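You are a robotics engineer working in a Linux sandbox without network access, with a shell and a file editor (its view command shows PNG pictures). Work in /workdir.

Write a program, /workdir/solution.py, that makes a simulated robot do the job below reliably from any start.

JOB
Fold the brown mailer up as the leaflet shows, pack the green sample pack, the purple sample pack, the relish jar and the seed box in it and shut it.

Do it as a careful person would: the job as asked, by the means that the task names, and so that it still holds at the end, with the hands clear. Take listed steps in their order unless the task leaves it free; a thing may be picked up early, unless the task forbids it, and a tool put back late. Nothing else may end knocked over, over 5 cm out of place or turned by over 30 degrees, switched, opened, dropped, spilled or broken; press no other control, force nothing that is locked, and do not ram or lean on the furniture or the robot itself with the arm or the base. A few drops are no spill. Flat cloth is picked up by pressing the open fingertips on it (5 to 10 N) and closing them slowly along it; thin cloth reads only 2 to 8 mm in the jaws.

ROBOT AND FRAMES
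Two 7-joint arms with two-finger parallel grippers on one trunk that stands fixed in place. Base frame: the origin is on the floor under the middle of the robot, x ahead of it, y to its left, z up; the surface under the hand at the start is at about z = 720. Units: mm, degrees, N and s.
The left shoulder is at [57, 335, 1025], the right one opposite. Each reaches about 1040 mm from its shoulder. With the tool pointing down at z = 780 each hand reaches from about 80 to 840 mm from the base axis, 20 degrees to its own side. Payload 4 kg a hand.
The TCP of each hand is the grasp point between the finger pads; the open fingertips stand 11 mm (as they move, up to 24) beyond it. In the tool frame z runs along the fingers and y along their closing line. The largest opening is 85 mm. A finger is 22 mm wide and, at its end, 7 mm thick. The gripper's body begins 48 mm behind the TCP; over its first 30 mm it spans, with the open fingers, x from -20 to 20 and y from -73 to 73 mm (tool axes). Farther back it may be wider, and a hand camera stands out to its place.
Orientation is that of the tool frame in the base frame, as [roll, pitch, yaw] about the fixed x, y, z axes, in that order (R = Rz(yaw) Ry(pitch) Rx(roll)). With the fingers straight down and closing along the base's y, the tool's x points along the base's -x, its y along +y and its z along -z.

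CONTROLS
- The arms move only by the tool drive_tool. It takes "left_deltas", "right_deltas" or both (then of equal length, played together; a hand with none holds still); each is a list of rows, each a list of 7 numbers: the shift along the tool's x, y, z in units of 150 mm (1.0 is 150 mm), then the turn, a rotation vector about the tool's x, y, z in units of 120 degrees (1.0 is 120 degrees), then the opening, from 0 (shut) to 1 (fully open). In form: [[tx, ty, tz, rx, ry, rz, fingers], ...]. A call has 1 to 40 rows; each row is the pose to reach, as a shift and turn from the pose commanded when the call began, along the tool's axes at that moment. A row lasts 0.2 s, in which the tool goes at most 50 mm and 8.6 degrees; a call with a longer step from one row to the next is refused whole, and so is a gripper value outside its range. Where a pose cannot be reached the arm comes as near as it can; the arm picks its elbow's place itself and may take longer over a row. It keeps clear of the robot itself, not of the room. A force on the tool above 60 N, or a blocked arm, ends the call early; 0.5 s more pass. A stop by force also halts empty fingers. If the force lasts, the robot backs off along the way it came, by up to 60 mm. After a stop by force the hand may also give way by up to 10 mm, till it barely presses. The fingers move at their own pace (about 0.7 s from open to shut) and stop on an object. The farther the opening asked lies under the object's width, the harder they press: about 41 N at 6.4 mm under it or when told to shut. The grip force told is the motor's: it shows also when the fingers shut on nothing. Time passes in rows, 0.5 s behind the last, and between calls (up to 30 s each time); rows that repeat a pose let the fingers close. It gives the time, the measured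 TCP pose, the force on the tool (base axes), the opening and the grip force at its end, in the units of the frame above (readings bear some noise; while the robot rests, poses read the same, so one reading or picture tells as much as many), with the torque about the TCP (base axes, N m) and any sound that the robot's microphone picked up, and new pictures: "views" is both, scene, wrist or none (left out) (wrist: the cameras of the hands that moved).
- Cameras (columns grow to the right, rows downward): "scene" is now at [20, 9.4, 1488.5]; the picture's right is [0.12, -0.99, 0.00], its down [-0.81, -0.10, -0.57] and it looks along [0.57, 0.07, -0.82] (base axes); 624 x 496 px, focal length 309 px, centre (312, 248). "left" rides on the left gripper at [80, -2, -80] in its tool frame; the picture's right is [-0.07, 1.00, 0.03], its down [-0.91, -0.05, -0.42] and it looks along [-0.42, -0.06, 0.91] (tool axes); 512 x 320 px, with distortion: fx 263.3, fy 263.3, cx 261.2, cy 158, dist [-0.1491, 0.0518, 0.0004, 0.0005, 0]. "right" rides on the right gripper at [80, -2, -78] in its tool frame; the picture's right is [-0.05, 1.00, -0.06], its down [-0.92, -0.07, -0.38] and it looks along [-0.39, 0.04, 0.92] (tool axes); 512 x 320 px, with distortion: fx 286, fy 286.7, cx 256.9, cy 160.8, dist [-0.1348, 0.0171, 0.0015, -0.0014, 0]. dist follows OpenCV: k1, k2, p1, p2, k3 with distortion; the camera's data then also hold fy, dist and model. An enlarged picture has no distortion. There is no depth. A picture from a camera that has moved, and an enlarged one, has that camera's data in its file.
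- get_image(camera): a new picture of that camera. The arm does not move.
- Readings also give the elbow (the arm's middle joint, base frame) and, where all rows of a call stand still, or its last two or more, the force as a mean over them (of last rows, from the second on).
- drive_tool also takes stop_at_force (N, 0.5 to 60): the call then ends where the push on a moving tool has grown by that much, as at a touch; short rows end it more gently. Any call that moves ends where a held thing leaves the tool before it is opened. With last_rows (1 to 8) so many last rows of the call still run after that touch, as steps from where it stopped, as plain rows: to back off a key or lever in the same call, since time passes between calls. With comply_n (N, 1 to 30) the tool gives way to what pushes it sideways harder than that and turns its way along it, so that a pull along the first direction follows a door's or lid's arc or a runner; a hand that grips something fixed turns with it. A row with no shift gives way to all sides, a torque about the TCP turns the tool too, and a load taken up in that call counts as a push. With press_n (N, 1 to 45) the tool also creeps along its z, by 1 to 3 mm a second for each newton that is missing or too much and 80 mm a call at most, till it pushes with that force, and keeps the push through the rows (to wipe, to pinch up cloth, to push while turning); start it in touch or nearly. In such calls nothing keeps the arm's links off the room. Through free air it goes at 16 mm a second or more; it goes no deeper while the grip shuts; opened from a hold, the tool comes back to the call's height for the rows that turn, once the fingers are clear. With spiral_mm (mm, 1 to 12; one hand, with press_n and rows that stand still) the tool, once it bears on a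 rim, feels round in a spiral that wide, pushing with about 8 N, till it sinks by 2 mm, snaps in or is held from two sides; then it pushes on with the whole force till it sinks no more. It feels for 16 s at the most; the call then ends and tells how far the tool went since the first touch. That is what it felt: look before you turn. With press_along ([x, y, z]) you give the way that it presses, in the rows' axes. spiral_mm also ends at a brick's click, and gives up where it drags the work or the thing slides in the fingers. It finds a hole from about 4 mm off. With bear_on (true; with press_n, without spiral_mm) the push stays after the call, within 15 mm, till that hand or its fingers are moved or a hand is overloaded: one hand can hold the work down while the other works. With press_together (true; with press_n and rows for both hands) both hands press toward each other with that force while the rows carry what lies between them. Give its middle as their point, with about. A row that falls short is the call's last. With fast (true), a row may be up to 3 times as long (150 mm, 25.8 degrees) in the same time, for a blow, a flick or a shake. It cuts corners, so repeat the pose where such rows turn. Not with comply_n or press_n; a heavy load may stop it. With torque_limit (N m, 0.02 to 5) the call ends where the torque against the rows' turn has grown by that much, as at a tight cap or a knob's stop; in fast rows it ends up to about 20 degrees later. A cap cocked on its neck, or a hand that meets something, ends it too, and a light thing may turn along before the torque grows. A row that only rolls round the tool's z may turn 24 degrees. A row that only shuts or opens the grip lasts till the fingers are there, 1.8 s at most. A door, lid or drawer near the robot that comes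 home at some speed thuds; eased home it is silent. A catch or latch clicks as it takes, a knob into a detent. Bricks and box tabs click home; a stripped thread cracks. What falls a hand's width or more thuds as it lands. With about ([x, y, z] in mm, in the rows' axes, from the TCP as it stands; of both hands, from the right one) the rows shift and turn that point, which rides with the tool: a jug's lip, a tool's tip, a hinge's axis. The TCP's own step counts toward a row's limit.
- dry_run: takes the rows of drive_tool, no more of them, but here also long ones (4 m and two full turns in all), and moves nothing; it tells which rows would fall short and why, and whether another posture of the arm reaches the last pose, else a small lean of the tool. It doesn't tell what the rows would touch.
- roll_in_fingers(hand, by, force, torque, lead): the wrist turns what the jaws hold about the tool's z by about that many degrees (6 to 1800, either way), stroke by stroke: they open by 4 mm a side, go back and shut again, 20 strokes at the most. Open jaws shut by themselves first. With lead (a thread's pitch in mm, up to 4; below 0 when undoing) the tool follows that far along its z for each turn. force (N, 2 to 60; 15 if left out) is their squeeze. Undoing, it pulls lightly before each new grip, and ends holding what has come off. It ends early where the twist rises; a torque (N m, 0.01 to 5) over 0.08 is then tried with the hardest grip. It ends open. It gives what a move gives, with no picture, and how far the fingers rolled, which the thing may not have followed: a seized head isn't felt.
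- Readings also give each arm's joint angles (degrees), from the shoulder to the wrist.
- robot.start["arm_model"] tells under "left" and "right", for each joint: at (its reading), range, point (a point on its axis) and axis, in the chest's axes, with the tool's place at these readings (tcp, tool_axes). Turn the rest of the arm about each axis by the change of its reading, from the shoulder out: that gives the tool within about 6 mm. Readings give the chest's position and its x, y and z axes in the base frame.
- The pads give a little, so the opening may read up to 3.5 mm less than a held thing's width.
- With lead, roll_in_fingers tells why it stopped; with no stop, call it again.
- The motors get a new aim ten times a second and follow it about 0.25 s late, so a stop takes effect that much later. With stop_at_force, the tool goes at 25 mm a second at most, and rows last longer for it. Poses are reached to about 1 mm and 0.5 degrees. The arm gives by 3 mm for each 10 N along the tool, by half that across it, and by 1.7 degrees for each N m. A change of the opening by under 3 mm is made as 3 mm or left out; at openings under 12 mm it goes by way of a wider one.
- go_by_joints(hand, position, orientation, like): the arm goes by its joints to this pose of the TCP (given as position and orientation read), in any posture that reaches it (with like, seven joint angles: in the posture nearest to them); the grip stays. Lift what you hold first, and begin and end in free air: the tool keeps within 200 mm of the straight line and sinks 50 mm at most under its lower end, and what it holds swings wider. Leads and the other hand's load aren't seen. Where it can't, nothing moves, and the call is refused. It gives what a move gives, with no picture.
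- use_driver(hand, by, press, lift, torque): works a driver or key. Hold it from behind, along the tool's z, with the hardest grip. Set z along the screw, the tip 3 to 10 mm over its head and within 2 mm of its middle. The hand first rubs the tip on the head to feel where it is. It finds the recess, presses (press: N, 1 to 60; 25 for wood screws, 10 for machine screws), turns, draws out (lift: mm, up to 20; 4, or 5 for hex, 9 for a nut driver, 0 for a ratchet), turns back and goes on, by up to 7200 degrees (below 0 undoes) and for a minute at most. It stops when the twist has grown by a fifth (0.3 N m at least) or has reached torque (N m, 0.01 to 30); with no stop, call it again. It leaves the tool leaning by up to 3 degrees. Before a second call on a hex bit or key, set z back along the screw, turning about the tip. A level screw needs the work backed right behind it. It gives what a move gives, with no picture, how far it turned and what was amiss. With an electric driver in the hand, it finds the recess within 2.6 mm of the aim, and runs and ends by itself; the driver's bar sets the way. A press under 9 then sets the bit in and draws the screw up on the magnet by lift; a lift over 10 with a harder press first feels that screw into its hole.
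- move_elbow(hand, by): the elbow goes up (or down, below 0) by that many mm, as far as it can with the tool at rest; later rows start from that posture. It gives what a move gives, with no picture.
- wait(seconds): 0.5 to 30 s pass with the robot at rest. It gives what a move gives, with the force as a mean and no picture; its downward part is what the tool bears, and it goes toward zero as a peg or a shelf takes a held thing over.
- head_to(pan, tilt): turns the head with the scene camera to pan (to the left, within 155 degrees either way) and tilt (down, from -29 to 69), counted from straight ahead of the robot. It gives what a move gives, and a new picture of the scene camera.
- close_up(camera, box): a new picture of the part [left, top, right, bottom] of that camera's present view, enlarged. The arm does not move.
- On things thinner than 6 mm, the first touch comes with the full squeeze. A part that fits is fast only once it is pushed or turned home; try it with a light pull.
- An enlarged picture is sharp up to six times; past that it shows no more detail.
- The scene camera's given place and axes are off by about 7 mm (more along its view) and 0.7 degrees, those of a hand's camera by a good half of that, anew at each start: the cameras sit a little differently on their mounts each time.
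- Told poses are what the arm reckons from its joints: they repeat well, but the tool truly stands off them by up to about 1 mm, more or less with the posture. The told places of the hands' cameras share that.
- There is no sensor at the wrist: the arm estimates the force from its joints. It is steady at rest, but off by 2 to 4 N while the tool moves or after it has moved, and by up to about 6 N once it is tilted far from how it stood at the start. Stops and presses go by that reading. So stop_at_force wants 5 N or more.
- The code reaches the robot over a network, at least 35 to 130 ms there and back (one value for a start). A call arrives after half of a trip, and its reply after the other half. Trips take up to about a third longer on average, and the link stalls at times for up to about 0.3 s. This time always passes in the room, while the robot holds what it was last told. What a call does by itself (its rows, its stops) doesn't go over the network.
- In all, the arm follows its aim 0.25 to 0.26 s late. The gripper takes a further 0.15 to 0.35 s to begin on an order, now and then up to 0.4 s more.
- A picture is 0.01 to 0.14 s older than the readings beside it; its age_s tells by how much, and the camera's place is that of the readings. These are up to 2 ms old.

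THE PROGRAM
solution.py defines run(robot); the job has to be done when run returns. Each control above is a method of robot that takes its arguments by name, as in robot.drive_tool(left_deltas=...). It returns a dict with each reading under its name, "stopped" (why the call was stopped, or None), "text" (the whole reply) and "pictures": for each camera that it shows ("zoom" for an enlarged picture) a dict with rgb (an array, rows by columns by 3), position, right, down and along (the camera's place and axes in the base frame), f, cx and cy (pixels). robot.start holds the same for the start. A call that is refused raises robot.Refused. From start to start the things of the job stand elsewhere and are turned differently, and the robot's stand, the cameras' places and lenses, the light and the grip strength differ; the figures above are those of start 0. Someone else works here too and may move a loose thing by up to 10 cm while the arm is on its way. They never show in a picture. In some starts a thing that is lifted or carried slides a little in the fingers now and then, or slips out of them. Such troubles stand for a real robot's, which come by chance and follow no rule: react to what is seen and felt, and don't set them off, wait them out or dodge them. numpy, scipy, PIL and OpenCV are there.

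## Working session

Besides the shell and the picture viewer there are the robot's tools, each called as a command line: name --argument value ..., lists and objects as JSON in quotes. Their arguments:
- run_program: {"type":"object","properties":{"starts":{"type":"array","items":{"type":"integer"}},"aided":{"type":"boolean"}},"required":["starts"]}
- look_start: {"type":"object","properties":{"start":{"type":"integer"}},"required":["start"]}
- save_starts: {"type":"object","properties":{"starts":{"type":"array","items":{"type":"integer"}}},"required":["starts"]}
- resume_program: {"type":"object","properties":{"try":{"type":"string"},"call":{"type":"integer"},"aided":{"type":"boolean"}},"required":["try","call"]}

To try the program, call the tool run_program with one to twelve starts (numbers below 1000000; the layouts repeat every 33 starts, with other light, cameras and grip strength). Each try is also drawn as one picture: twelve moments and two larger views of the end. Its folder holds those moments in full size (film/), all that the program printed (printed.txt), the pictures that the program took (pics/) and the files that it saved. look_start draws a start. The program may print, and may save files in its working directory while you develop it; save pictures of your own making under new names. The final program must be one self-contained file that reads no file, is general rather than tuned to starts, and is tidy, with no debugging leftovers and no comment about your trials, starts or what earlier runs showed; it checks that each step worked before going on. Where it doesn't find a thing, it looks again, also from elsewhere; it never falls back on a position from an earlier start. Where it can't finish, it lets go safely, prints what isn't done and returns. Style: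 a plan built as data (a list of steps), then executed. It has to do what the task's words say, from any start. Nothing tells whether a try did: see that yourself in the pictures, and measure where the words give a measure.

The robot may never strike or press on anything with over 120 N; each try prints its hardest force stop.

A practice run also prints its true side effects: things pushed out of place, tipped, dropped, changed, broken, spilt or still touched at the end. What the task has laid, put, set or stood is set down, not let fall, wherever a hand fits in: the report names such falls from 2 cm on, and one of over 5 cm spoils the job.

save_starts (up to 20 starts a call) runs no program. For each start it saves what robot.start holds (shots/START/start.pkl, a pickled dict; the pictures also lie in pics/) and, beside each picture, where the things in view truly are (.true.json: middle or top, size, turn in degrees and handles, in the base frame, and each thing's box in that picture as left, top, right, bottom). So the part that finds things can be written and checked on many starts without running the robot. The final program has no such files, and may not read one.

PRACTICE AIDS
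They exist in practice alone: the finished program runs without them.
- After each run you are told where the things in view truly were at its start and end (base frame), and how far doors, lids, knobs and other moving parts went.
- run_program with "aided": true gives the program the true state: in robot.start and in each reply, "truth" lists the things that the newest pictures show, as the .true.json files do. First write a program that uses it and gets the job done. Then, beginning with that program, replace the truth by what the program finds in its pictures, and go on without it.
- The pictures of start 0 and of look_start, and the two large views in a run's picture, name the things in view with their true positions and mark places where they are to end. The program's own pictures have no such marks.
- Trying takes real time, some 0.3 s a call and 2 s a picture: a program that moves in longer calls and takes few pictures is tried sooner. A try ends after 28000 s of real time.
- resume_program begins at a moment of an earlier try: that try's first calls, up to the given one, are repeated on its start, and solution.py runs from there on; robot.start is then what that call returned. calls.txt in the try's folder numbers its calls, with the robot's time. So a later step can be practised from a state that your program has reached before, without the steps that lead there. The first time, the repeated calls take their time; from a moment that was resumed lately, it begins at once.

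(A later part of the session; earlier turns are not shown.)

```bash
cd /workdir && cat src/4_job.py src/6_goods.py src/7_plan.py
```

```text
# ---------------------------------------------------------------------------------------------------- looking

ROUGH_TABLE = 720.0
HEAD_TILT = 52
MAILER_ZONE = np.array([(x, y, 0) for x in (-265, 265) for y in (-150, 305)])
HANDY_SPOT, NEAR_X = np.array([505.0, -20]), 425.0
GOOD_MATCH = 0.42


class Job:
    """What is known of the work: the mailer's frame M and its panels' angles, the goods and the table."""

    def __init__(self, robot):
        self.rig = Rig(robot)
        self.sizes = {camera: picture["rgb"].shape[1::-1] for camera, picture in robot.start["pictures"].items()}
        self.mounts = {camera: np.zeros(6) for camera in self.sizes}
        self.M, self.angles = place((600, 0, ROUGH_TABLE), 0), dict(FLAT)
        self.things, self.widths, self.locked, self.stowed, self.retries = {}, {}, set(), set(), 0
        self.whole_scene = self.map = self.work_spot = self.near_spot = self.load = None

    @property
    def table(self):
        return self.M[2, 3]

    def mailer(self, names=PANELS):
        return mailer_solids(self.M, self.angles, names)

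    def at(self, hand, tip, lean, roll, opening=0.0, push=None):
        """The tool pose with the fingertips at tip, in the mailer's frame mirrored so that +x is the hand's own side.

        lean is outward and toward the lid. roll 0 has the camera toward the lid, 90 inward and 180 to the front.
        With push, it is the fingertips' foremost corner in that direction that comes to lie at tip.
        """
        along = unit([-tan(lean[0]), -tan(lean[1]), -1])
        camera = rotation(swing_to(along)) @ [-sin(roll), cos(roll), 0]
        tip, mirror = np.array(tip, float), np.array([SIDE[hand], 1, 1])
        if push is not None:
            tip -= push * (FINGER_HALF_WIDTH * abs(push @ camera) + FINGER_THICKNESS * abs(push @ np.cross(along, camera)))
        return self.M @ tool_pose(tip * mirror, along * mirror, camera * mirror, opening)

    def view(self, camera, points=None):
        """A new picture without distortion; that of the scene camera can be enlarged to some points."""
        box = [0, 0, *self.sizes[camera]]
        if points is not None:
            pixels = np.clip(self.whole_scene.project([np.asarray(points)])[0], 0, self.sizes[camera])
            box = [*pixels.min(axis=0), *pixels.max(axis=0)]
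        reply = self.rig.call("close_up", camera=camera, box=[int(side) for side in box])
        return View(reply["pictures"]["zoom"], camera, self.mounts[camera])

    def view_around(self, point, reach):
        return self.view("scene", point + block(2 * reach[0], 2 * reach[1], 0))

    def turn_head(self, pan):
        self.rig.call("head_to", pan=pan, tilt=HEAD_TILT)
        self.whole_scene = self.view("scene")

    def seek_mailer(self):
        """Searches the table for the mailer, ahead and then to either side."""
        for pan in (0, 35, -35):
            self.turn_head(pan)
            view = self.whole_scene.balance(self.mailer())
            match, point, yaw = search(view, view.card, lambda p, yaw: mailer_solids(place(p, yaw), self.angles),
                                       (600 * cos(pan), 600 * sin(pan), self.table), (300, 420), range(0, 360, 4), 5.0)
            if match > 0.55:
                self.M = place(point, yaw)
                return
        raise Trouble("the mailer is not in sight")

    def locate(self, panels=(), more_views=()):
        """Measures where the mailer lies and the angles of some of its panels."""
        for _ in range(3):
            views = [v.balance(self.mailer()) for v in (self.view("scene", apply(self.M, MAILER_ZONE)), *more_views)]
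            M, angles = self.M, dict(self.angles)
            for _ in range(2):
                for name in panels:
                    angles[name] = panel_angle(views, M, angles, name)
                M, angles, on_edge = fit_mailer(views[:1], M, angles)
            if on_edge > 0.55:
                self.M, self.angles = M, angles
                return
            self.seek_mailer()
        raise Trouble("the mailer's shape is not the expected one")

    def look_for(self, name, view, near, reach):
        """That one of the goods if the view shows it within reach of a point, else None."""
        others = [thing for thing in self.things.values() if thing.name != name]
        screens = self.mailer(["front wall"] if self.locked else [])
        thing = find_thing(view, name, near, reach, others, screens)
        return thing if thing.match > GOOD_MATCH else None

    def lookouts(self, name):
        """Views in which to look for one of the goods, each with the part of the table that it serves."""
        if name in self.things:
            last = self.things[name]
            view = self.view_around(last.point, (200, 200))
            yield view.balance(self.mailer() + last.solids()), last.point, (130, 130)
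        middle = np.array([660, 0, self.table])
        yield self.view_around(middle, (380, 540)).balance(self.mailer()), middle, (360, 520)
        for hand, x in itertools.product(HANDS, (720, 480)):
            point = np.array([x, -SIDE[hand] * 170, self.table])
            self.rig.travel({hand: [leaning(point + 310 * Z, 0, -20, FULL_OPENING)]}, FULL_OPENING)
            view = self.view(hand)
            self.rig.go_home()
            yield view.balance(self.mailer() + [point + block(100, 100, 0)]), point + 130 * X, (150, 300)

    def note(self, thing):
        """Keeps where a thing was seen. Its width is taken from all sightings of it and of its like."""
        widths = self.widths.setdefault(thing.name.split()[-1], [])
        if not self.in_box(thing.point):
            widths.append(thing.width)
        self.things[thing.name] = thing._replace(width=np.median(widths or [thing.width]))
        return self.things[thing.name]

    def find(self, name):
        for view, near, reach in self.lookouts(name):
            thing = self.look_for(name, view, near, reach)
            if thing:
                foot = self.table + CARD * self.in_box(thing.point)
                return self.note(thing._replace(point=np.array([*thing.point[:2], foot])))
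        raise Trouble(f"the {name} is not in sight")

    def in_box(self, point):
        return bool(np.all(np.abs(within(self.M, point)[:2]) < (92, 56)))


def find_mailer(job):
    """Finds the blank, feels how high it lies, and sets the three cameras right by their views of it."""
    rig = job.rig
    rig.drive({hand: [frame((*T[:2, 3], HOME[hand][2, 3]), T[:3, :3])] for hand, T in rig.aim.items()})
    for hand in HANDS:
        rig.reset_arm(hand)
    job.seek_mailer()
    middle = apply(job.M, MIDDLE)
    hand = "left" if middle[1] > 0 else "right"

    def finger(height):
        return leaning(middle + height * Z, 110 * SIDE[hand], 0, 0)

    rig.travel({hand: [finger(180), finger(25)]}, 0)
    if not rig.drive({hand: [finger(-25)]}, step=2, touch=6):
        raise Trouble("the table was not felt")
    job.M[2, 3] = rig.tip(hand)[2] - CARD
    rig.drive({hand: [finger(180)]})
    views = []
    for turn in (130, -50):
        spots = {h: np.array([min(middle[0], 620), np.clip(middle[1], -140, 140) - 165 * side, job.table + 170])
                 for h, side in SIDE.items()}
        poses = {h: [leaning(p, bearing(p - SHOULDER[h]) + SIDE[h] * turn, 0, FULL_OPENING)] for h, p in spots.items()}
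        if not views:
            rig.travel({hand: poses[hand]})
        rig.travel(poses, FULL_OPENING)
        views += [job.view(h) for h in HANDS]
    rig.go_home()
    views.append(job.view_around(middle, (260, 260)))
    mounts, M, on_edge = calibrate([view.balance(job.mailer()) for view in views], job.M)
    if on_edge < 0.7:
        raise Trouble("the cameras do not agree on the blank")
    job.mounts, job.M = mounts, M


def find_goods(job):
    """Finds the goods and maps the table round them. The two yellow ones are told apart by trying either first."""
    view, near, reach = next(job.lookouts(None))
    trials, names = [], list(GOODS)
    for order in (names, names[:2] + names[:1:-1]):
        found = []
        for name in order:
            found.append(find_thing(view, name, near, reach, found))
        trials.append(found)
    best = max(trials, key=lambda found: sum(thing.match for thing in found))
    job.things = {thing.name: thing for thing in best if thing.match > GOOD_MATCH}
    known = job.mailer() + [job.find(name).bulk() for name in GOODS]
    job.map = TableMap(job.view_around(near, (440, 600)).balance(job.mailer()), apply(job.M, MIDDLE), known)
    choose_work_spot(job)


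def choose_work_spot(job):
    """Picks the place for folding: handy for both arms, on the table top, and with the wrists off other things."""
    clutter = cKDTree(job.map.clutter)

    def cost(spot):
        M = place((*spot, job.table), -90)
        corners = apply(M, [(x, y, 0) for x in (-245, 245) for y in (NEAR_X - spot[0], 0)] + [(45, -95, 0)])
        middle, *wrists = clutter.query(apply(M, [MIDDLE, (-400, -70, 0), (400, -70, 0)]))[0]
        return (3 * np.maximum(0, 50 - job.map.value(job.map.room, corners)).sum() + 3 * max(0, 265 - middle)
                + np.maximum(0, 140 - np.array(wrists)).sum() + 0.3 * math.dist(spot, HANDY_SPOT))

    x, y = min((HANDY_SPOT + shift for shift in itertools.product((-20, -10, 0), range(-50, 51, 10))), key=cost)
    job.work_spot, job.near_spot = place((x, y, job.table), -90), place((NEAR_X, y, job.table), -90)


# ---------------------------------------------------------------------------------------------------- the goods

# How each of the goods is held for packing: how far the fingers close under its width, their tips' height over its
# foot, how far they sit off its middle, the hand's lean, and its turns against the thing. Then where it goes in the
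# box, and how far in front of that place it comes down.
Packing = namedtuple("Packing", "pinch height ahead lean turns slot entry")
PACKING = {
    "green sample pack": Packing(3.6, 13, 0, 18, (90, 270), lambda t: (t.width / 2 - 76, 52 - t.length / 2), 8),
    "purple sample pack": Packing(3.6, 13, 0, 18, (90, 270), lambda t: (76 - t.width / 2, 52 - t.length / 2), 8),
    "relish jar": Packing(2, 22, 0, 18, range(0, 360, 30), lambda t: (0, 52 - t.width / 2), 7),
    "seed box": Packing(3.6, 8, 10, 0, (0, 180), lambda t: (0, t.width / 2 - 47), 0),
}
WALL_GRIP_OVER_GOODS = 30
CARRY_HEIGHT, OVER_WALL, LOOK_BACK = 44, 68, 75
OUT_OF_THE_WAY = 82
DEEP_LANE, SHALLOW = 30, 9


class Grasp(namedtuple("Grasp", "hand turn lean tilt packs")):
    """A way to hold a thing; packs tells whether it can go into the box so."""

    def span(self, thing):
        return thing.width if self.turn % 180 else thing.length

    def pose(self, thing, back=0):
        packing, heading = PACKING[thing.name], thing.yaw + self.turn
        tip = apply(place(thing.point, heading), (packing.ahead * self.packs, 0, packing.height))
        return leaning(tip, heading, self.lean, self.span(thing), self.tilt) @ frame(-back * Z)


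def obstacles(job, name):
    """Points on all that a hand should keep off while it handles that thing. Unknown things count as tall."""
    points = [job.map.clutter[::2] + height * Z for height in range(0, 300, 30)]
    for solid in job.mailer() + [thing.bulk() for thing in job.things.values() if thing.name != name]:
        points += [np.linspace(a, b, 9) for a, b in itertools.combinations(solid, 2)]
    return cKDTree(np.vstack(points))


def strain(grasp, thing, around):
    """How far a grasp is beyond the arm's easy range or comes too near the obstacles; 0 for a sound one."""
    finger = grasp.span(thing) / 2 + 12
    balls = np.array([(0, finger, 0, 15), (0, -finger, 0, 15), (0, 55, -60, 28), (0, -55, -60, 28),
                      (80, 0, -98, 28), (0, 0, -120, 58), (0, 0, -210, 58), (0, 0, -300, 62)])
    total = 0.0
    for T in (grasp.pose(thing), grasp.pose(thing, LOOK_BACK)):
        total += 20 * max(0, -ease(grasp.hand, T))
        total += np.maximum(0, balls[:, 3] - around.query(apply(T, balls[:, :3]), distance_upper_bound=70)[0]).sum()
    return total


def packing_grasps(name):
    return [Grasp(hand, turn, PACKING[name].lean, 0, True) for hand in HANDS for turn in PACKING[name].turns]


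def packing_grasp(job, thing, around):
    """The easiest sound grasp with which the thing can go straight into the box, if there is one."""
    own_side = within(job.work_spot, thing.point)[0]
    sound = [grasp for grasp in packing_grasps(thing.name)
             if own_side * SIDE[grasp.hand] > -60 and strain(grasp, thing, around) == 0]
    return max(sound, key=lambda grasp: ease(grasp.hand, grasp.pose(thing)), default=None)


def blank_distance(job):
    """For each cell of the map, how far it is from where the blank will be moved and folded."""
    frames = [job.M] if job.locked else steering(job, wrap(yaw_of(job.work_spot) - yaw_of(job.M))) + [job.near_spot]
    return job.map.distance_from([np.vstack(mailer_solids(M, FLAT)) for M in frames])


def parking(job, thing, around):
    """A grasp, and the thing as that grasp can set it down: out of the blank's way and ready to be packed."""
    others = job.map.distance_from([other.bulk() for other in job.things.values() if other.name != thing.name])
    free = (job.map.room > 55) & (blank_distance(job) > OUT_OF_THE_WAY + 10) & (others > 65)
    spots = job.map.grid[::3, ::3][free[::3, ::3]]
    spots = sorted(spots, key=lambda p: math.dist(p, thing.point) + 1.5 * math.dist(p, job.work_spot[:3, 3]))
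    turns = range(0, 360, 90 if GOODS[thing.name].length else 30)
    tilts = (0, -18, 18) if thing.length > 1.8 * thing.width else (0,)

    def cost(grasp):
        return (strain(grasp, thing, around) + abs(grasp.lean) / 10 + abs(grasp.tilt) + 40 * (grasp.span(thing) > 67)
                - min(60, ease(grasp.hand, grasp.pose(thing))) / 20)

    grasps = [Grasp(*way, False) for way in itertools.product(HANDS, turns, (15, 0, -15, -28, -40, -50), tilts)]
    for grasp in sorted(grasps, key=cost)[:40]:
        for spot, heading in itertools.product(spots, (90, 120, 60, 150, 30, 0, -30, -60, -90)):
            parked = thing._replace(point=spot, yaw=SIDE[grasp.hand] * heading - grasp.turn)
            if (ease(grasp.hand, grasp.pose(parked)) > 0 and strain(grasp, parked, around) == 0
                    and packing_grasp(job, parked, around)):
                return grasp, parked
    raise Trouble(f"there is no free place for the {thing.name}")


def close_on(rig, hand, opening):
    """Closes the fingers to this opening, or a little further if they do not hold there. Tells whether they do.

    Fingers that creep on from a bare touch can crush a light carton, so each attempt is one move from well open.
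    """
    for further in (0, 2.5, 5):
        rig.set_jaws(hand, opening - further)
        if rig.squeeze(hand) > 3.5:
            return True
        rig.set_jaws(hand, opening + 10)
    return False


def pick(job, thing, grasp):
    """Looks at the thing from close by and takes it. Returns it as it lay."""
    rig, hand, boxed = job.rig, grasp.hand, job.in_box(thing.point)
    rig.travel({hand: [grasp.pose(thing, back) for back in ((170, LOOK_BACK) if boxed else (LOOK_BACK,))]}, FULL_OPENING)
    seen = job.look_for(thing.name, job.view(hand).balance(job.mailer() + thing.solids()), thing.point, (30, 30))
    if not seen or abs(wrap(seen.yaw - thing.yaw, 180)) > 25:
        raise Trouble(f"the {thing.name} is no longer where it was")
    thing = job.note(seen._replace(yaw=thing.yaw + wrap(seen.yaw - thing.yaw, 180)))
    span = grasp.span(thing)
    rig.drive({hand: [(grasp.pose(thing, 40), span + (7 if boxed else 18))]})
    if rig.drive({hand: [grasp.pose(thing)]}, step=5, touch=9):
        raise Trouble(f"a finger met something on its way to the {thing.name}")
    if not close_on(rig, hand, span - PACKING[thing.name].pinch):
        raise Trouble(f"the fingers found no {thing.name}")
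    job.load = grasp, thing
    return thing


def raised(thing, height):
    return thing._replace(point=thing.point + height * Z)


def way_out(job, grasp, thing):
    """The thing's stations from where it stands to the lane beside the box; with the blank flat, only upward."""
    if not job.locked:
        return [raised(thing, 10), raised(thing, CARRY_HEIGHT)]
    side, (x, y, z) = SIDE[grasp.hand], within(job.M, thing.point)
    lane = max(290, side * x)

    def station(point, heading=None):
        yaw = thing.yaw if heading is None else side * heading - grasp.turn
        return thing._replace(point=apply(job.M, point), yaw=yaw)

    if not job.in_box(thing.point):
        return [raised(thing, 10), raised(thing, CARRY_HEIGHT), station((side * lane, y, CARRY_HEIGHT))]
    entry = y - PACKING[thing.name].entry
    return [station((x, y, z + 4)), station((x, entry, z + 6)),
            station((x, entry - (OVER_WALL - z) * tan(grasp.lean), OVER_WALL)),
            station((side * 170, -60, OVER_WALL), 150), station((side * 290, -40, CARRY_HEIGHT), 130)]


def set_down(job, goal, nudge=0.0):
    """Carries the held thing to where goal shows it, lowers it till it stands, and lets go.

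    With nudge, the opened fingers then rise a little and slide it that far along the box.
    """
    (grasp, thing), rig = job.load, job.rig
    hand, boxed = grasp.hand, job.in_box(goal.point)
    if boxed and job.in_box(thing.point):
        way, guarded = [raised(thing, 8), raised(goal, 8)], 2
    else:
        way, guarded = way_out(job, grasp, thing) + way_out(job, grasp, goal)[::-1], 3 if boxed else 1
    way = [grasp.pose(station) for station in way + [raised(goal, -0.5)]]
    rig.travel({hand: way[:-guarded]}, step=25, carrying=True)
    if rig.squeeze(hand) < 1.5:
        raise Trouble(f"the {thing.name} slipped out of the fingers")
    job.load, job.things[thing.name] = (grasp, goal), goal
    rig.drive({hand: way[-guarded:]}, step=4, touch=8, carrying=True)
    short = (rig.pose(hand) - grasp.pose(goal))[2, 3]
    if boxed and short > 14:
        job.load = grasp, raised(goal, short)
        set_down(job, thing)
        raise Trouble(f"the {thing.name} met something on its way into the box")
    rig.set_jaws(hand, rig.opening(hand) + (5 if boxed else 16))
    job.load = None
    if nudge:
        across = nudge * job.M[:3, 0]
        job.things[thing.name] = goal._replace(point=goal.point + across)
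        rig.drive({hand: [frame(SHALLOW * Z + share * across) @ rig.aim[hand] for share in (0, 1)]}, step=5)
    rig.drive({hand: [rig.aim[hand] @ frame(-back * Z) for back in (10, 25, 50, 150 if boxed else LOOK_BACK)]})


def shift_aside(job, thing):
    grasp, parked = parking(job, thing, obstacles(job, thing.name))
    held = pick(job, thing, grasp)
    set_down(job, held._replace(point=parked.point, yaw=parked.yaw))


def in_the_way(job, name):
    """How far the thing lies inside the room that the blank needs."""
    return max(0.0, OUT_OF_THE_WAY - job.map.value(blank_distance(job), job.things[name].point))


def park(job, name):
    """Sets the thing aside if it is in the blank's way or cannot be packed from where it lies."""
    if in_the_way(job, name) or not packing_grasp(job, job.things[name], obstacles(job, name)):
        shift_aside(job, job.find(name))


def pack(job, name):
    thing = job.find(name)
    around = obstacles(job, name)
    if not job.in_box(thing.point) and not packing_grasp(job, thing, around):
        shift_aside(job, thing)
        job.rig.go_home()
        thing = job.find(name)
    grasp = packing_grasp(job, thing, around) or min(packing_grasps(name), key=lambda g: strain(g, thing, around))
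    held = pick(job, thing, grasp)
    x, y = PACKING[name].slot(held)
    # The knuckles fit between the side walls only near the box's middle. In the box, the hand's camera faces the front.
    lane = np.clip(x, -DEEP_LANE, DEEP_LANE)
    set_down(job, held._replace(point=apply(job.M, (lane, y, CARD)), yaw=yaw_of(job.M) - 90 - grasp.turn), x - lane)
    job.stowed.add(name)


# ---------------------------------------------------------------------------------------------------- checks
# A check looks at the work and tells how far it is amiss: 0 is right, and up to 1 will do after the last try.

EAR_RANGE, UPRIGHT = (70, 120), (82, 100)
SIDE_PANELS = ("outer wall", "wall top", "inner wall")


def set_aside(job, name):
    job.find(name)
    return in_the_way(job, name) / 30


def lies_at(job, spot):
    job.locate()
    goal = getattr(job, spot)
    off = math.dist(apply(job.M, MIDDLE), apply(goal, MIDDLE))
    return max(0, off / 14 - 1, abs(wrap(yaw_of(job.M) - yaw_of(goal))) / 5 - 1)


def folded(job, ranges, also=(), more_views=()):
    """ranges gives the angles that some panels should have; also names others that may have moved."""
    job.locate([*ranges, *also], more_views)
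    return max(max(0, low - job.angles[name], job.angles[name] - high) for name, (low, high) in ranges.items()) / 6


def side_locked(job, hand):
    names = [f"{hand} {panel}" for panel in SIDE_PANELS]
    if folded(job, {names[0]: UPRIGHT}):
        job.locked.discard(hand)
        job.locate(names)
    elif hand in job.locked:
        job.angles.update(dict.fromkeys(names + ["front wall", "back wall", f"{hand} front ear", f"{hand} back ear"], 90.0))
        return 0
    return math.inf


def packed(job, name):
    """A thing that has slipped into the box should be taken once more and set in its place."""
    job.locate()
    return int(name not in job.stowed) if job.in_box(job.find(name).point) else math.inf


def lid_shut(job):
    """A lid that stands ajar hardly shows from above, so a hand's camera looks at it from the side."""
    from_the_side = []
    amiss = folded(job, {"lid": (LID_LOW, 95)}) and math.inf
    if not amiss:
        job.rig.travel({"right": [job.at("right", (150, 40, 120), (45, 0), 180)]}, 0)
        from_the_side.append(job.view("right"))
        job.rig.go_home()
        amiss = folded(job, {"lid": (86, 95)}, more_views=from_the_side)
    if amiss:
        job.locate(["tuck flap", "lid"], from_the_side)
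    return amiss


# ---------------------------------------------------------------------------------------------------- the plan

# act and check are each a function with its arguments. A step without a check raises Trouble by itself.
Step = namedtuple("Step", "what act check tries", defaults=(None, 3))

PLAN = [
    Step("find the mailer", (find_mailer,)),
    Step("find the goods", (find_goods,)),
    *[Step(f"clear the {name} out of the way", (park, name), (set_aside, name), 5) for name in GOODS],
    Step("turn the blank's front to the robot", (steer,), (lies_at, "work_spot"), 6),
    Step("raise the front wall", (raise_front,),
         (folded, {"front wall": (80, 105)}, ["left front ear", "right front ear"])),
    Step("draw the blank near", (slide_to, "near_spot"), (lies_at, "near_spot")),
    Step("crease the tuck flap", (crease_tuck,), (folded, {"tuck flap": (14, 80)})),
    Step("raise the back wall", (raise_back,), (folded, {"back wall": (77, 100)}, ["left back ear", "right back ear"])),
    Step("slide the mailer back", (slide_to, "work_spot"), (lies_at, "work_spot")),
    *[Step(f"fold the {hand} ears in", (fold_ears, hand),
           (folded, {f"{hand} back ear": EAR_RANGE, f"{hand} front ear": EAR_RANGE}, ["back wall", "front wall"]))
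      for hand in HANDS],
    *[Step(f"raise the {hand} side wall", (raise_side, hand),
           (folded, {f"{hand} outer wall": (22, 95)}, [f"{hand} inner wall", "back wall"])) for hand in HANDS],
    *[Step(f"roll the {hand} inner wall in", (roll_side, hand), (side_locked, hand), 4) for hand in HANDS],
    *[Step(f"pack the {name}", (pack, name), (packed, name), 5) for name in GOODS],
    *[Step(f"fold the {hand} wing of the lid", (fold_wing, hand), (folded, {f"{hand} lid wing": (88, 120)}))
      for hand in HANDS],
    Step("tuck the flap in and shut the lid", (shut_lid,), (lid_shut,)),
]


def let_go(job):
    """Sets down what a hand carries, frees the card, and draws both hands up and home."""
    rig = job.rig
    if job.load and rig.squeeze(job.load[0].hand) > 1.5:
        hand = job.load[0].hand
        with contextlib.suppress(Trouble):
            drop = rig.tip(hand)[2] - job.table - PACKING[job.load[1].name].height
            rig.drive({hand: [frame(-drop * Z) @ rig.aim[hand]]}, step=4, touch=8)
    job.load = None
    for hand in HANDS:
        if rig.aim[hand] is HOME[hand]:
            continue
        with contextlib.suppress(Trouble):
            if rig.opening(hand) > 1.2:
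                rig.set_jaws(hand, max(26, rig.opening(hand) + 6))
            rig.drive({hand: [rig.aim[hand] @ frame(-70 * Z)]}, step=15)
            rig.drive({hand: [frame(max(0, job.table + 240 - rig.tip(hand)[2]) * Z) @ rig.aim[hand]]})
    with contextlib.suppress(Trouble):
        rig.go_home()


def carry_out(job, step):
    """Tries a step till its check is content. Tells whether the work can go on."""
    for job.retries in range(step.tries):
        amiss = math.inf
        try:
            step.act[0](job, *step.act[1:])
            job.rig.go_home()
            amiss = 0
        except Trouble as trouble:
            print(f"Trying to {step.what}: {trouble}")
            let_go(job)
        if step.check:
            try:
                amiss = step.check[0](job, *step.check[1:])
            except Trouble as trouble:
                print(f"After trying to {step.what}: {trouble}")
                let_go(job)
                amiss = math.inf
        if amiss == 0:
            break
    return amiss <= 1


def run(robot):
    job = Job(robot)
    for number, step in enumerate(PLAN):
        if not carry_out(job, step):
            let_go(job)
            print("Not done: " + "; ".join(left.what for left in PLAN[number:]) + ".")
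            return
    print("The mailer is folded, packed and shut.")
```

```bash
cd /workdir && cat src/5_fold.py
```

```text
# ---------------------------------------------------------------------------------------------------- moving the mailer

NOTCH_PAIRS = [((161.5, -73), (-102.5, 227)), ((-161.5, -73), (102.5, 227)),
               ((161.5, -73), (-161.5, 73)), ((-161.5, -73), (161.5, 73))]
MOST_SLANT = 62


def reaching(hand, tip):
    """The most upright direction of the fingers with which that hand reaches a point, and its lean."""
    outward = unit((tip - SHOULDER[hand]) * [1, 1, 0])
    for lean in range(70):
        along = sin(lean) * outward - cos(lean) * Z
        if np.linalg.norm(tip - (WRIST_BEHIND_TCP + tip_reach(0)) * along - SHOULDER[hand]) < 712:
            break
    return along, lean


def standing(hand, point):
    """The pose with the lowest corner of the shut fingers at this point."""
    along, camera = reaching(hand, point)[0], SIDE[hand] * Y
    rise = np.abs(tool_pose(point, along, camera, 0)[2, :2]) @ (FINGER_HALF_WIDTH, FINGER_THICKNESS)
    return tool_pose(point + rise * Z, along, camera, 0)


def steering(job, swing):
    """The frames that the blank goes through as its middle slides to the work spot's and it then turns by swing."""
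    start, end = apply(job.M, MIDDLE), apply(job.work_spot, MIDDLE)
    moves = [frame(p) for p in np.linspace(start, end, 6)]
    moves += [place(end, a) for a in np.linspace(0, swing, int(abs(swing) / 6) + 2)[1:]]
    return [T @ frame(-start) @ job.M for T in moves]


def steer(job):
    """One stroke toward the work spot, with a fingertip in each of two opposite notches of the flat blank."""
    rig, wanted, options = job.rig, wrap(yaw_of(job.work_spot) - yaw_of(job.M)), []
    for pair in NOTCH_PAIRS:
        notches = dict(zip(HANDS, sorted(((*p, 0) for p in pair), key=lambda p: -apply(job.M, p)[1])))
        slant = bearing(apply(job.M, notches["left"]) - apply(job.M, notches["right"])) - 90
        swing = np.clip(slant + wanted, -MOST_SLANT, MOST_SLANT) - slant
        lean = max(reaching(hand, apply(job.M, p))[1] for hand, p in notches.items())
        strain = max(0, abs(slant) - MOST_SLANT) + max(0, lean - 30)
        options.append((abs(wanted - swing) + 10 * strain + lean / 10, swing, notches))
    _, swing, notches = min(options, key=lambda option: option[0])

    def fingers(*stations):
        return {hand: [standing(hand, apply(M, p) + height * Z) for M, height in stations] for hand, p in notches.items()}

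    frames = steering(job, swing)
    rig.travel(fingers((job.M, 90), (job.M, 12)), 0)
    rig.drive(fingers((job.M, 5), *[(M, -3) for M in [job.M] * 2 + frames + frames[-1:]]), step=16)
    job.M = frames[-1]
    rig.drive(fingers((job.M, 90)))


def front_grip(job, hand, height, forward=0, lean=22):
    return job.at(hand, (42, -56.5 - forward, height), (lean, 0), 90, CARD)


@contextlib.contextmanager
def front_wall_held(job, hand, height=26, bear=8, lean=22):
    """The hand grips the standing front wall and bears it down on the table; this gives the pose in which it does."""
    def grip(z, forward=0):
        return front_grip(job, hand, z, forward, lean)

    rig = job.rig
    rig.travel({hand: [grip(130, 40), grip(72, 30), grip(70, 6), grip(height, 5)]}, 26)
    rig.drive({hand: [(grip(height), 0)]})
    if not 1.2 < rig.opening(hand) < 6:
        raise Trouble("the front wall is not in the fingers")
    rig.drive({hand: [grip(height - bear)]}, step=4)
    yield rig.aim[hand]
    rig.drive({hand: [grip(height)]}, step=4)
    rig.set_jaws(hand, 26)
    rig.drive({hand: [grip(height + 3, 6), grip(70, 6), grip(72, 30), grip(130, 50)]})


def slide_to(job, spot):
    """Slides the mailer by its front wall to the near spot or the work spot."""
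    with front_wall_held(job, "right", bear=0):
        job.M = getattr(job, spot).copy()
        job.rig.drive({"right": [front_grip(job, "right", 26)]}, step=10, spin=3)


# ---------------------------------------------------------------------------------------------------- folding

GIVE_PER_NEWTON = 0.65
SETTING_TIME = 7


class Press(namedtuple("Press", "point lean roll force")):
    """The left hand's fingertips holding the flat card down at a point."""

    def over(self, job, *heights):
        return [job.at("left", (*self.point, z), self.lean, self.roll) for z in heights]

    def down(self, job):
        return job.at("left", (*self.point, CARD - self.force * GIVE_PER_NEWTON), self.lean, self.roll, push=-Z)


def pry(job, hand, hinge, outward, length, roll, press, top, holding):
    """Lifts a flat panel by pushing a fingertip against its cut edge and swinging that up about the hinge.

    press is how far the finger aims past the edge. The other hand, in the pose holding, braces against the push.
    """
    rig, other, hinge, outward = job.rig, OTHER[hand], np.array([*hinge, 0.0]), np.array([*outward, 0.0])
    press += 2 * job.retries

    def edge(angle, beyond=0, offset=0):
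        tip = hinge + (length + beyond) * (cos(angle) * outward + sin(angle) * Z) + offset
        return job.at(hand, tip, (0, 0), roll, push=-outward)

    brace = frame(0.65 * press * job.M[:3, :3] @ (outward * [SIDE[hand], 1, 1])) @ holding
    rig.travel({hand: [edge(0, 10, 80 * Z), edge(0, 10, 10 * Z)]}, 0)
    rig.drive({hand: [edge(0, 7, -2.5 * Z)], other: [holding]}, step=7)
    rig.drive({hand: [edge(0, -press, -2.5 * Z)], other: [brace]}, step=4)
    rig.drive({hand: [edge(angle, 0, -press * outward) for angle in range(0, top + 1, 3)]})
    rig.drive({hand: [edge(top - 5, 6), edge(top - 17, 21)], other: [holding]}, step=15)


def raise_front(job, top=165):
    rig, press = job.rig, Press((-15, 25), (33, 0), 180, 41)

    def under(angle, radius=45):
        inward = np.array([0, sin(angle), cos(angle)])
        tip = np.array([55, -56.5 - radius * cos(angle), CARD / 2 + radius * sin(angle)]) - CARD / 2 * inward
        return job.at("right", tip, (20, np.interp(angle, (20, 110), (0, -15))), 180, push=inward if angle > 70 else Y)

    rig.travel({"left": press.over(job, 100, 14)}, 0)
    if job.angles["front wall"] < 12:
        pry(job, "right", (45, -56.5), (0, -1), 57.5, 180, 21, 45, press.down(job))
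    else:
        rig.drive({"left": [press.down(job)]}, step=7)
        rig.travel({"right": [under(45, 130)]}, 0)
    rig.travel({"right": [under(15, 72), under(6, 65)]})
    rig.drive({"right": [under(angle) for angle in np.linspace(8, top, 22)]}, step=8)
    rig.wait(SETTING_TIME)
    rig.drive({"right": [under(angle) for angle in np.linspace(top, 65, 9)] + [under(60, 100)]})
    rig.drive({"left": press.over(job, 0, 12, 40, 100)})


def crease_tuck(job):
    """Bends the tuck flap up a little, so that a fingertip can get under the lid."""
    press = Press((-40, 135), (35, 0), 170, 39)
    job.rig.travel({"left": press.over(job, 100, 14)}, 0)
    pry(job, "right", (45, 224.2), (0, 1), 51.3, 0, 18, 54, press.down(job))
    job.rig.drive({"left": press.over(job, 0, 12, 40, 100), "right": [frame(80 * Z) @ job.rig.aim["right"]]}, step=20)


def raise_back(job, top=165):
    """Swings the lid and the back wall over from under the tuck flap, then pushes the wall itself further."""
    rig, press = job.rig, Press((145, -25), (45, 0), 170, 31)

    def behind(angle, radius, lean, x=10, proud=0.0):
        inward = np.array([0, -sin(angle), cos(angle)])
        tip = np.array([x, 56.5 + radius * cos(angle), CARD / 2 + radius * sin(angle)]) - proud * inward
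        return job.at("right", tip, (15, lean), 0, push=inward if proud or angle > 75 else -Y)

    def on_wall(angle):
        return behind(angle, 45, 23, -10, CARD / 2)

    rig.travel({"left": press.over(job, 100, 14),
                "right": [job.at("right", (220, 270, 130), (15, 0), 0), behind(10, 232, 0), behind(4, 225, 0)]}, 0)
    rig.drive({"left": [press.down(job)], "right": [behind(1, 220, 0)]}, step=8)
    rig.drive({"right": [behind(*s) for s in (
        (1, 210, 0), (8, 203, 0), (16, 198, 5), (30, 191, 10), (45, 190, 15), (60, 192, 15), (75, 194, 15),
        (90, 196, 10), (110, 198, 0), (125, 199, 0), (142, 200, 0))]}, step=14)
    rig.wait(5)
    rig.drive({"right": [behind(a, 200, lean) for a, lean in ((125, 0), (110, 0), (95, 5), (80, 15), (62, 20))]}, step=30)
    rig.travel({"right": [job.at("right", (0, 150, 40), (15, 20), 0)]})
    rig.drive({"right": [on_wall(angle) for angle in np.linspace(60, top, 15)]}, step=15)
    rig.wait(SETTING_TIME)
    rig.drive({"right": [on_wall(angle) for angle in np.linspace(top, 65, 9)]
               + [job.at("right", (20, 125, 70), (15, 15), 0), job.at("right", (250, 125, 140), (15, 5), 0)]})
    rig.drive({"left": press.over(job, 0, 12, 40, 100)})


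def fold_ears(job, hand, top=168):
    """Sweeps the back ear and then the front ear of one side inward."""
    def on_ear(back, angle, radius=38):
        along, inward = np.array([cos(angle), -back * sin(angle), 0]), np.array([-sin(angle), -back * cos(angle), 0])
        lean, roll = ((43, np.interp(angle, (100, top), (-10, -24))), 135) if back > 0 else ((25, 0), 180)
        return job.at(hand, (95, back * 58.5, 26) + radius * along - CARD / 2 * inward, lean, roll, push=inward)

    with front_wall_held(job, OTHER[hand]):
        for end, back in (("back", 1), ("front", -1)):
            now = job.angles[f"{hand} {end} ear"]
            if job.retries and now >= EAR_RANGE[0]:
                continue
            start, aside = min(now, -25), job.at(hand, (190, 0, 70), (30, 0), 150)
            job.rig.travel({hand: [aside, on_ear(back, start - 10, 100), on_ear(back, start - 28, 47)]}, 0)
            job.rig.drive({hand: [on_ear(back, angle) for angle in np.linspace(start - 10, top, 21)]}, step=10)
            job.rig.wait(SETTING_TIME if back > 0 else 0.5)
            job.rig.drive({hand: [on_ear(back, angle) for angle in np.linspace(top, 50, 9)] + [aside]}, step=20)


def on_side(job, hand, *stations):
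    """The path of the fingers that work on that hand's side wall. A station is x, z, lean and maybe the opening."""
    def station(x, z, lean, opening=0.0):
        return job.at(hand, (x, -8, z), (lean, -6), 180, opening), opening

    return {hand: [station(*numbers) for numbers in stations]}


def raise_side(job, hand):
    """Pries the inner wall up, gets under it and lifts the whole side till it stands."""
    rig = job.rig
    with front_wall_held(job, OTHER[hand]) as holding:
        if job.angles[f"{hand} inner wall"] < 18:
            pry(job, hand, (163.1, -29), (1, 0), 57.4, 150, 17, 54, holding)
            job.angles[f"{hand} inner wall"] = 30.0
        rig.travel({hand: [pose for pose, _ in on_side(job, hand, (243, 30, 10), (235, 6, 10))[hand]]}, 0)
        rig.drive(on_side(job, hand, (215, 12, 10), (201, 38, 10), (180, 60, 15), (156, 78, 20), (132, 89, 25),
                          (108, 94, 30), (82, 94, 30), (70, 91, 30)), step=12)
        rig.drive(on_side(job, hand, (108, 96, 30), (135, 92, 30), (195, 85, 30)), step=25)


def seat_back(job, hand):
    """Pushes the back wall upright by the lid's wing, so that its ear lies below the side wall's top."""
    def finger(x, y):
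        return job.at(hand, (x, y, 122), (45, 0), 170)

    job.rig.travel({hand: [finger(195, 60), finger(180, 125), finger(112, 125)]}, 0)
    job.rig.drive({hand: [finger(112, 44)]}, step=12)
    job.rig.drive({hand: [finger(112, 85), finger(195, 85)]})
    job.angles["back wall"] = 90.0


def crease_wall_top(job, hand):
    """Stands the side wall against the ears and presses its top down over them."""
    job.rig.travel({hand: [pose for pose, _ in on_side(job, hand, (240, 90, 25), (235, 45, 28))[hand]]})
    job.rig.drive(on_side(job, hand, (200, 33, 35), (172, 42, 40), (150, 52, 45), (125, 65, 45), (103, 69, 45)), 20)
    job.rig.drive(on_side(job, hand, (91, 67.5, 45), (88, 60, 38), (88.5, 52, 22)), step=4, spin=4)
    job.rig.wait(2)
    job.rig.drive(on_side(job, hand, (100, 70, 15), (170, 85, 35)), step=25)
    job.angles[f"{hand} wall top"] = 50.0


def curl_inner_wall(job, hand):
    """Takes the side between the open fingers, and leads the inner wall down into the box and toward the outer one."""
    def astride(inner, outer):
        (x, z), (dx, dz) = np.add(inner, outer) / 2, np.subtract(outer, inner)
        return x, z, -bearing((dx, dz)), math.hypot(dx, dz)

    def scooping(inner, slope):
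        """The inner fingertip at a point, closing upward on the wall's top: that lifts the tabs over the base."""
        across = np.array([cos(slope), sin(slope)])
        return astride(inner, inner + np.subtract((100, 60), inner) @ across * across)

    def lead(*stations, **pace):
        job.rig.drive(on_side(job, hand, *stations), **pace)

    lead((195, 110, 40), astride((131, 109), (170, 70)), step=30)
    lead(astride((89, 75), (130, 30)), astride((73, 84), (113, 34)), astride((62, 86), (100, 35)),
         astride((54, 64), (100, 35)), step=12)
    lead(astride((57, 42), (100, 32)), scooping((62, 29), 0), scooping((70, 21), 14), step=5, spin=4)
    for inner in ((79, 23), (86, 25.5), (91, 27.5), (94.5, 28)):
        lead(scooping(inner, 16))
    lead(astride((86, 30), (104, 30)), step=5, spin=4)


def press_tabs(job, hand):
    """Squeezes the rolled wall, which brings its tabs over their slots, and presses on its top."""
    rig = job.rig
    rig.drive(on_side(job, hand, (94.8, 30, 0, 6)))
    rolled = rig.opening(hand) < 13
    if rolled:
        rig.drive(on_side(job, hand, (94.8, 18, 0, 6)), step=4)
    rig.set_jaws(hand, 30)
    rig.drive({hand: [job.at(hand, (95, -15, 78), (0, -6), 180)]})
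    if not rolled:
        raise Trouble("the inner wall does not close on the ears")
    rig.drive(on_side(job, hand, (95, 72, 0)))
    if rig.opening(hand) > 1.5:
        raise Trouble("the side wall sprang open")
    rig.drive(on_side(job, hand, (95, 44 - 2 * job.retries, 0)), step=4)
    rig.drive(on_side(job, hand, (95, 70, 0)), step=6)
    rig.drive({hand: [job.at(hand, (110, -25, 110), (10, -6), 180)]})
    job.angles.update({f"{hand} {panel}": 90.0 for panel in SIDE_PANELS})


def roll_side(job, hand):
    """Rolls the inner wall over the ears and presses it down till its tabs click into the base."""
    rig, clicks = job.rig, job.rig.clicks
    with front_wall_held(job, OTHER[hand], lean=29) as holding:
        if not job.locked:
            foot = job.M @ frame((0, -56.5, 0))
            rig.drive({OTHER[hand]: [foot @ frame((0, 0, 0), rotation(2.5 * X)) @ np.linalg.inv(foot) @ holding]})
        if job.angles[f"{hand} outer wall"] < UPRIGHT[0]:
            for stage in (crease_wall_top, curl_inner_wall):
                seat_back(job, hand)
                stage(job, hand)
        else:
            rig.travel({hand: [job.at(hand, (150, -25, 120), (10, -6), 180), job.at(hand, (95, -15, 78), (0, -6), 180)]}, 24)
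            rig.drive(on_side(job, hand, (94.8, 30, 0, 20)), step=12)
        press_tabs(job, hand)
        if rig.clicks > clicks:
            job.locked.add(hand)


# ---------------------------------------------------------------------------------------------------- the lid

LID_HINGE, LID_LENGTH, TUCK_LENGTH = np.array([56.5, 59.5]), 109.7, 51.3
# As the lid comes down: its angle, that of the tuck flap, and the lean of the hand that leads both.
SHUTTING = np.array([(0, 92, 20), (15, 95, 8), (30, 98, -5), (45, 105, -18), (57, 113, -28), (68, 111, -35)])
TUCK_ENTERED = 74


def on_lid(lid, height, depth=0.0):
    """(y, z) of the point this far up the lid and this far in front of its middle plane."""
    return LID_HINGE + height * np.array([-sin(lid), cos(lid)]) - depth * np.array([cos(lid), sin(lid)])


def on_tuck(lid, tuck, radius):
    """(y, z) of the point on the tuck flap's outer face this far from its hinge."""
    return on_lid(lid, LID_LENGTH + radius * cos(tuck) + CARD / 2 * sin(tuck), radius * sin(tuck) - CARD / 2 * cos(tuck))


def fold_wing(job, hand, top=179):
    rig = job.rig

    def on_wing(angle, radius=40):
        along, inward = np.array([cos(angle), -sin(angle), 0]), np.array([-sin(angle), -cos(angle), 0])
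        share = np.interp(angle, (40, 150), (0, 1))
        return job.at(hand, (87, 56.5, 113) + radius * along - CARD / 2 * inward, (58, -50 * share), 90 - 18 * share,
                      push=inward)

    aside = job.at(hand, (190, 20, 130), (58, 0), 90)
    with front_wall_held(job, OTHER[hand], WALL_GRIP_OVER_GOODS):
        rig.travel({hand: [aside, job.at(hand, (180, 90, 120), (58, 0), 90), on_wing(-25, 46)]}, 0)
        rig.drive({hand: [on_wing(angle) for angle in np.linspace(-5, top, 22)]}, step=10)
        rig.wait(SETTING_TIME)
        rig.drive({hand: [on_wing(angle) for angle in np.linspace(top, 60, 8)] + [aside]}, step=15)


def fold_tuck(job, top=100):
    """Bends the tuck flap forward by pressing down on its cut edge."""
    def on_edge(tuck, rise=0):
        y, z = on_tuck(np.interp(tuck, (40, 70), (-3, -1)), tuck, TUCK_LENGTH) + (2, -2)
        return job.at("right", (25, y, z + rise), (15, 0), 180)

    now = job.angles["tuck flap"]
    job.rig.travel({"right": [job.at("right", (170, 0, 270), (20, 0), 170), on_edge(now, 30), on_edge(now, 6)]}, 0)
    job.rig.drive({"right": [on_edge(tuck) for tuck in [*np.linspace(now, top, 12), top]]}, step=10)
    job.rig.drive({"right": [on_edge(tuck) for tuck in np.linspace(top, 45, 5)] + [on_edge(45, 20)]}, step=15)


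def shut_lid(job):
    """Leads the lid down with the tuck flap bent between the open fingers, while the left hand backs the box."""
    rig, now = job.rig, job.angles["lid"]

    def cage(lid, tuck, lean, slack=0, back=0):
        front, across, normal = on_tuck(lid, tuck, 38), np.array([cos(lean), -sin(lean)]), np.array([cos(lid), sin(lid)])
        opening = (on_lid(lid, 0, -CARD / 2) - front) @ normal / (across @ normal) + slack
        return job.at("right", (10, *(front + across * opening / 2)), (0, lean), 90, opening) @ frame(-back * Z), opening

    def on_top(lid, lean, opening):
        tip = on_lid(lid, 80, -CARD / 2) + opening / 2 * np.array([-cos(lean), sin(lean)])
        return job.at("right", (10, *tip), (0, lean), 90, opening), opening

    def catch_tuck():
        lean = np.interp(now, SHUTTING[:, 0], SHUTTING[:, 2])
        rig.travel({"right": [cage(now, 45, lean - 10, 12, back)[0] for back in (45, 25)]}, 40)
        rig.drive({"right": [cage(now, 50, lean - 8, 10), cage(now, 70, lean - 4, 5), cage(now, 92, lean)]}, 4, 3)

    backing = [job.at("left", point, lean, roll, push=-Y) for point, lean, roll in (
        ((190, -80, 130), (25, 0), 90), ((180, 100, 110), (28, 5), 30), ((90, 100, 65), (40, 25), 15),
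        ((15, 75, 33), (55, 41), 15), ((-5, 58.5, 30), (56, 42), 15))]
    if now < 12:
        with front_wall_held(job, "left", WALL_GRIP_OVER_GOODS):
            fold_tuck(job)
            catch_tuck()
    elif now < TUCK_ENTERED:
        catch_tuck()
    else:
        rig.travel({"right": [frame(70 * Z) @ on_top(65, -15, 46)[0], on_top(65, -15, 46)[0]]}, 46)
    rig.travel({"left": backing}, 0)
    if now < TUCK_ENTERED:
        rig.drive({"right": [cage(*station) for station in SHUTTING if station[0] > min(now, 60)]}, 5, 3)
    rig.drive({"right": [on_top(76, -22, 46), on_top(84, -15, 50), on_top(94, -15, 54)]}, 3, 3)
    rig.wait(10)
    job.angles.update(dict.fromkeys(("lid", "tuck flap", "left lid wing", "right lid wing"), 90.0))
    rig.travel({"left": backing[-2:0:-1]})
    rig.drive({"right": [on_top(84, -15, 54), on_top(65, -15, 62)]}, step=5)
    rig.drive({"right": [frame(70 * Z) @ rig.aim["right"]]})
```

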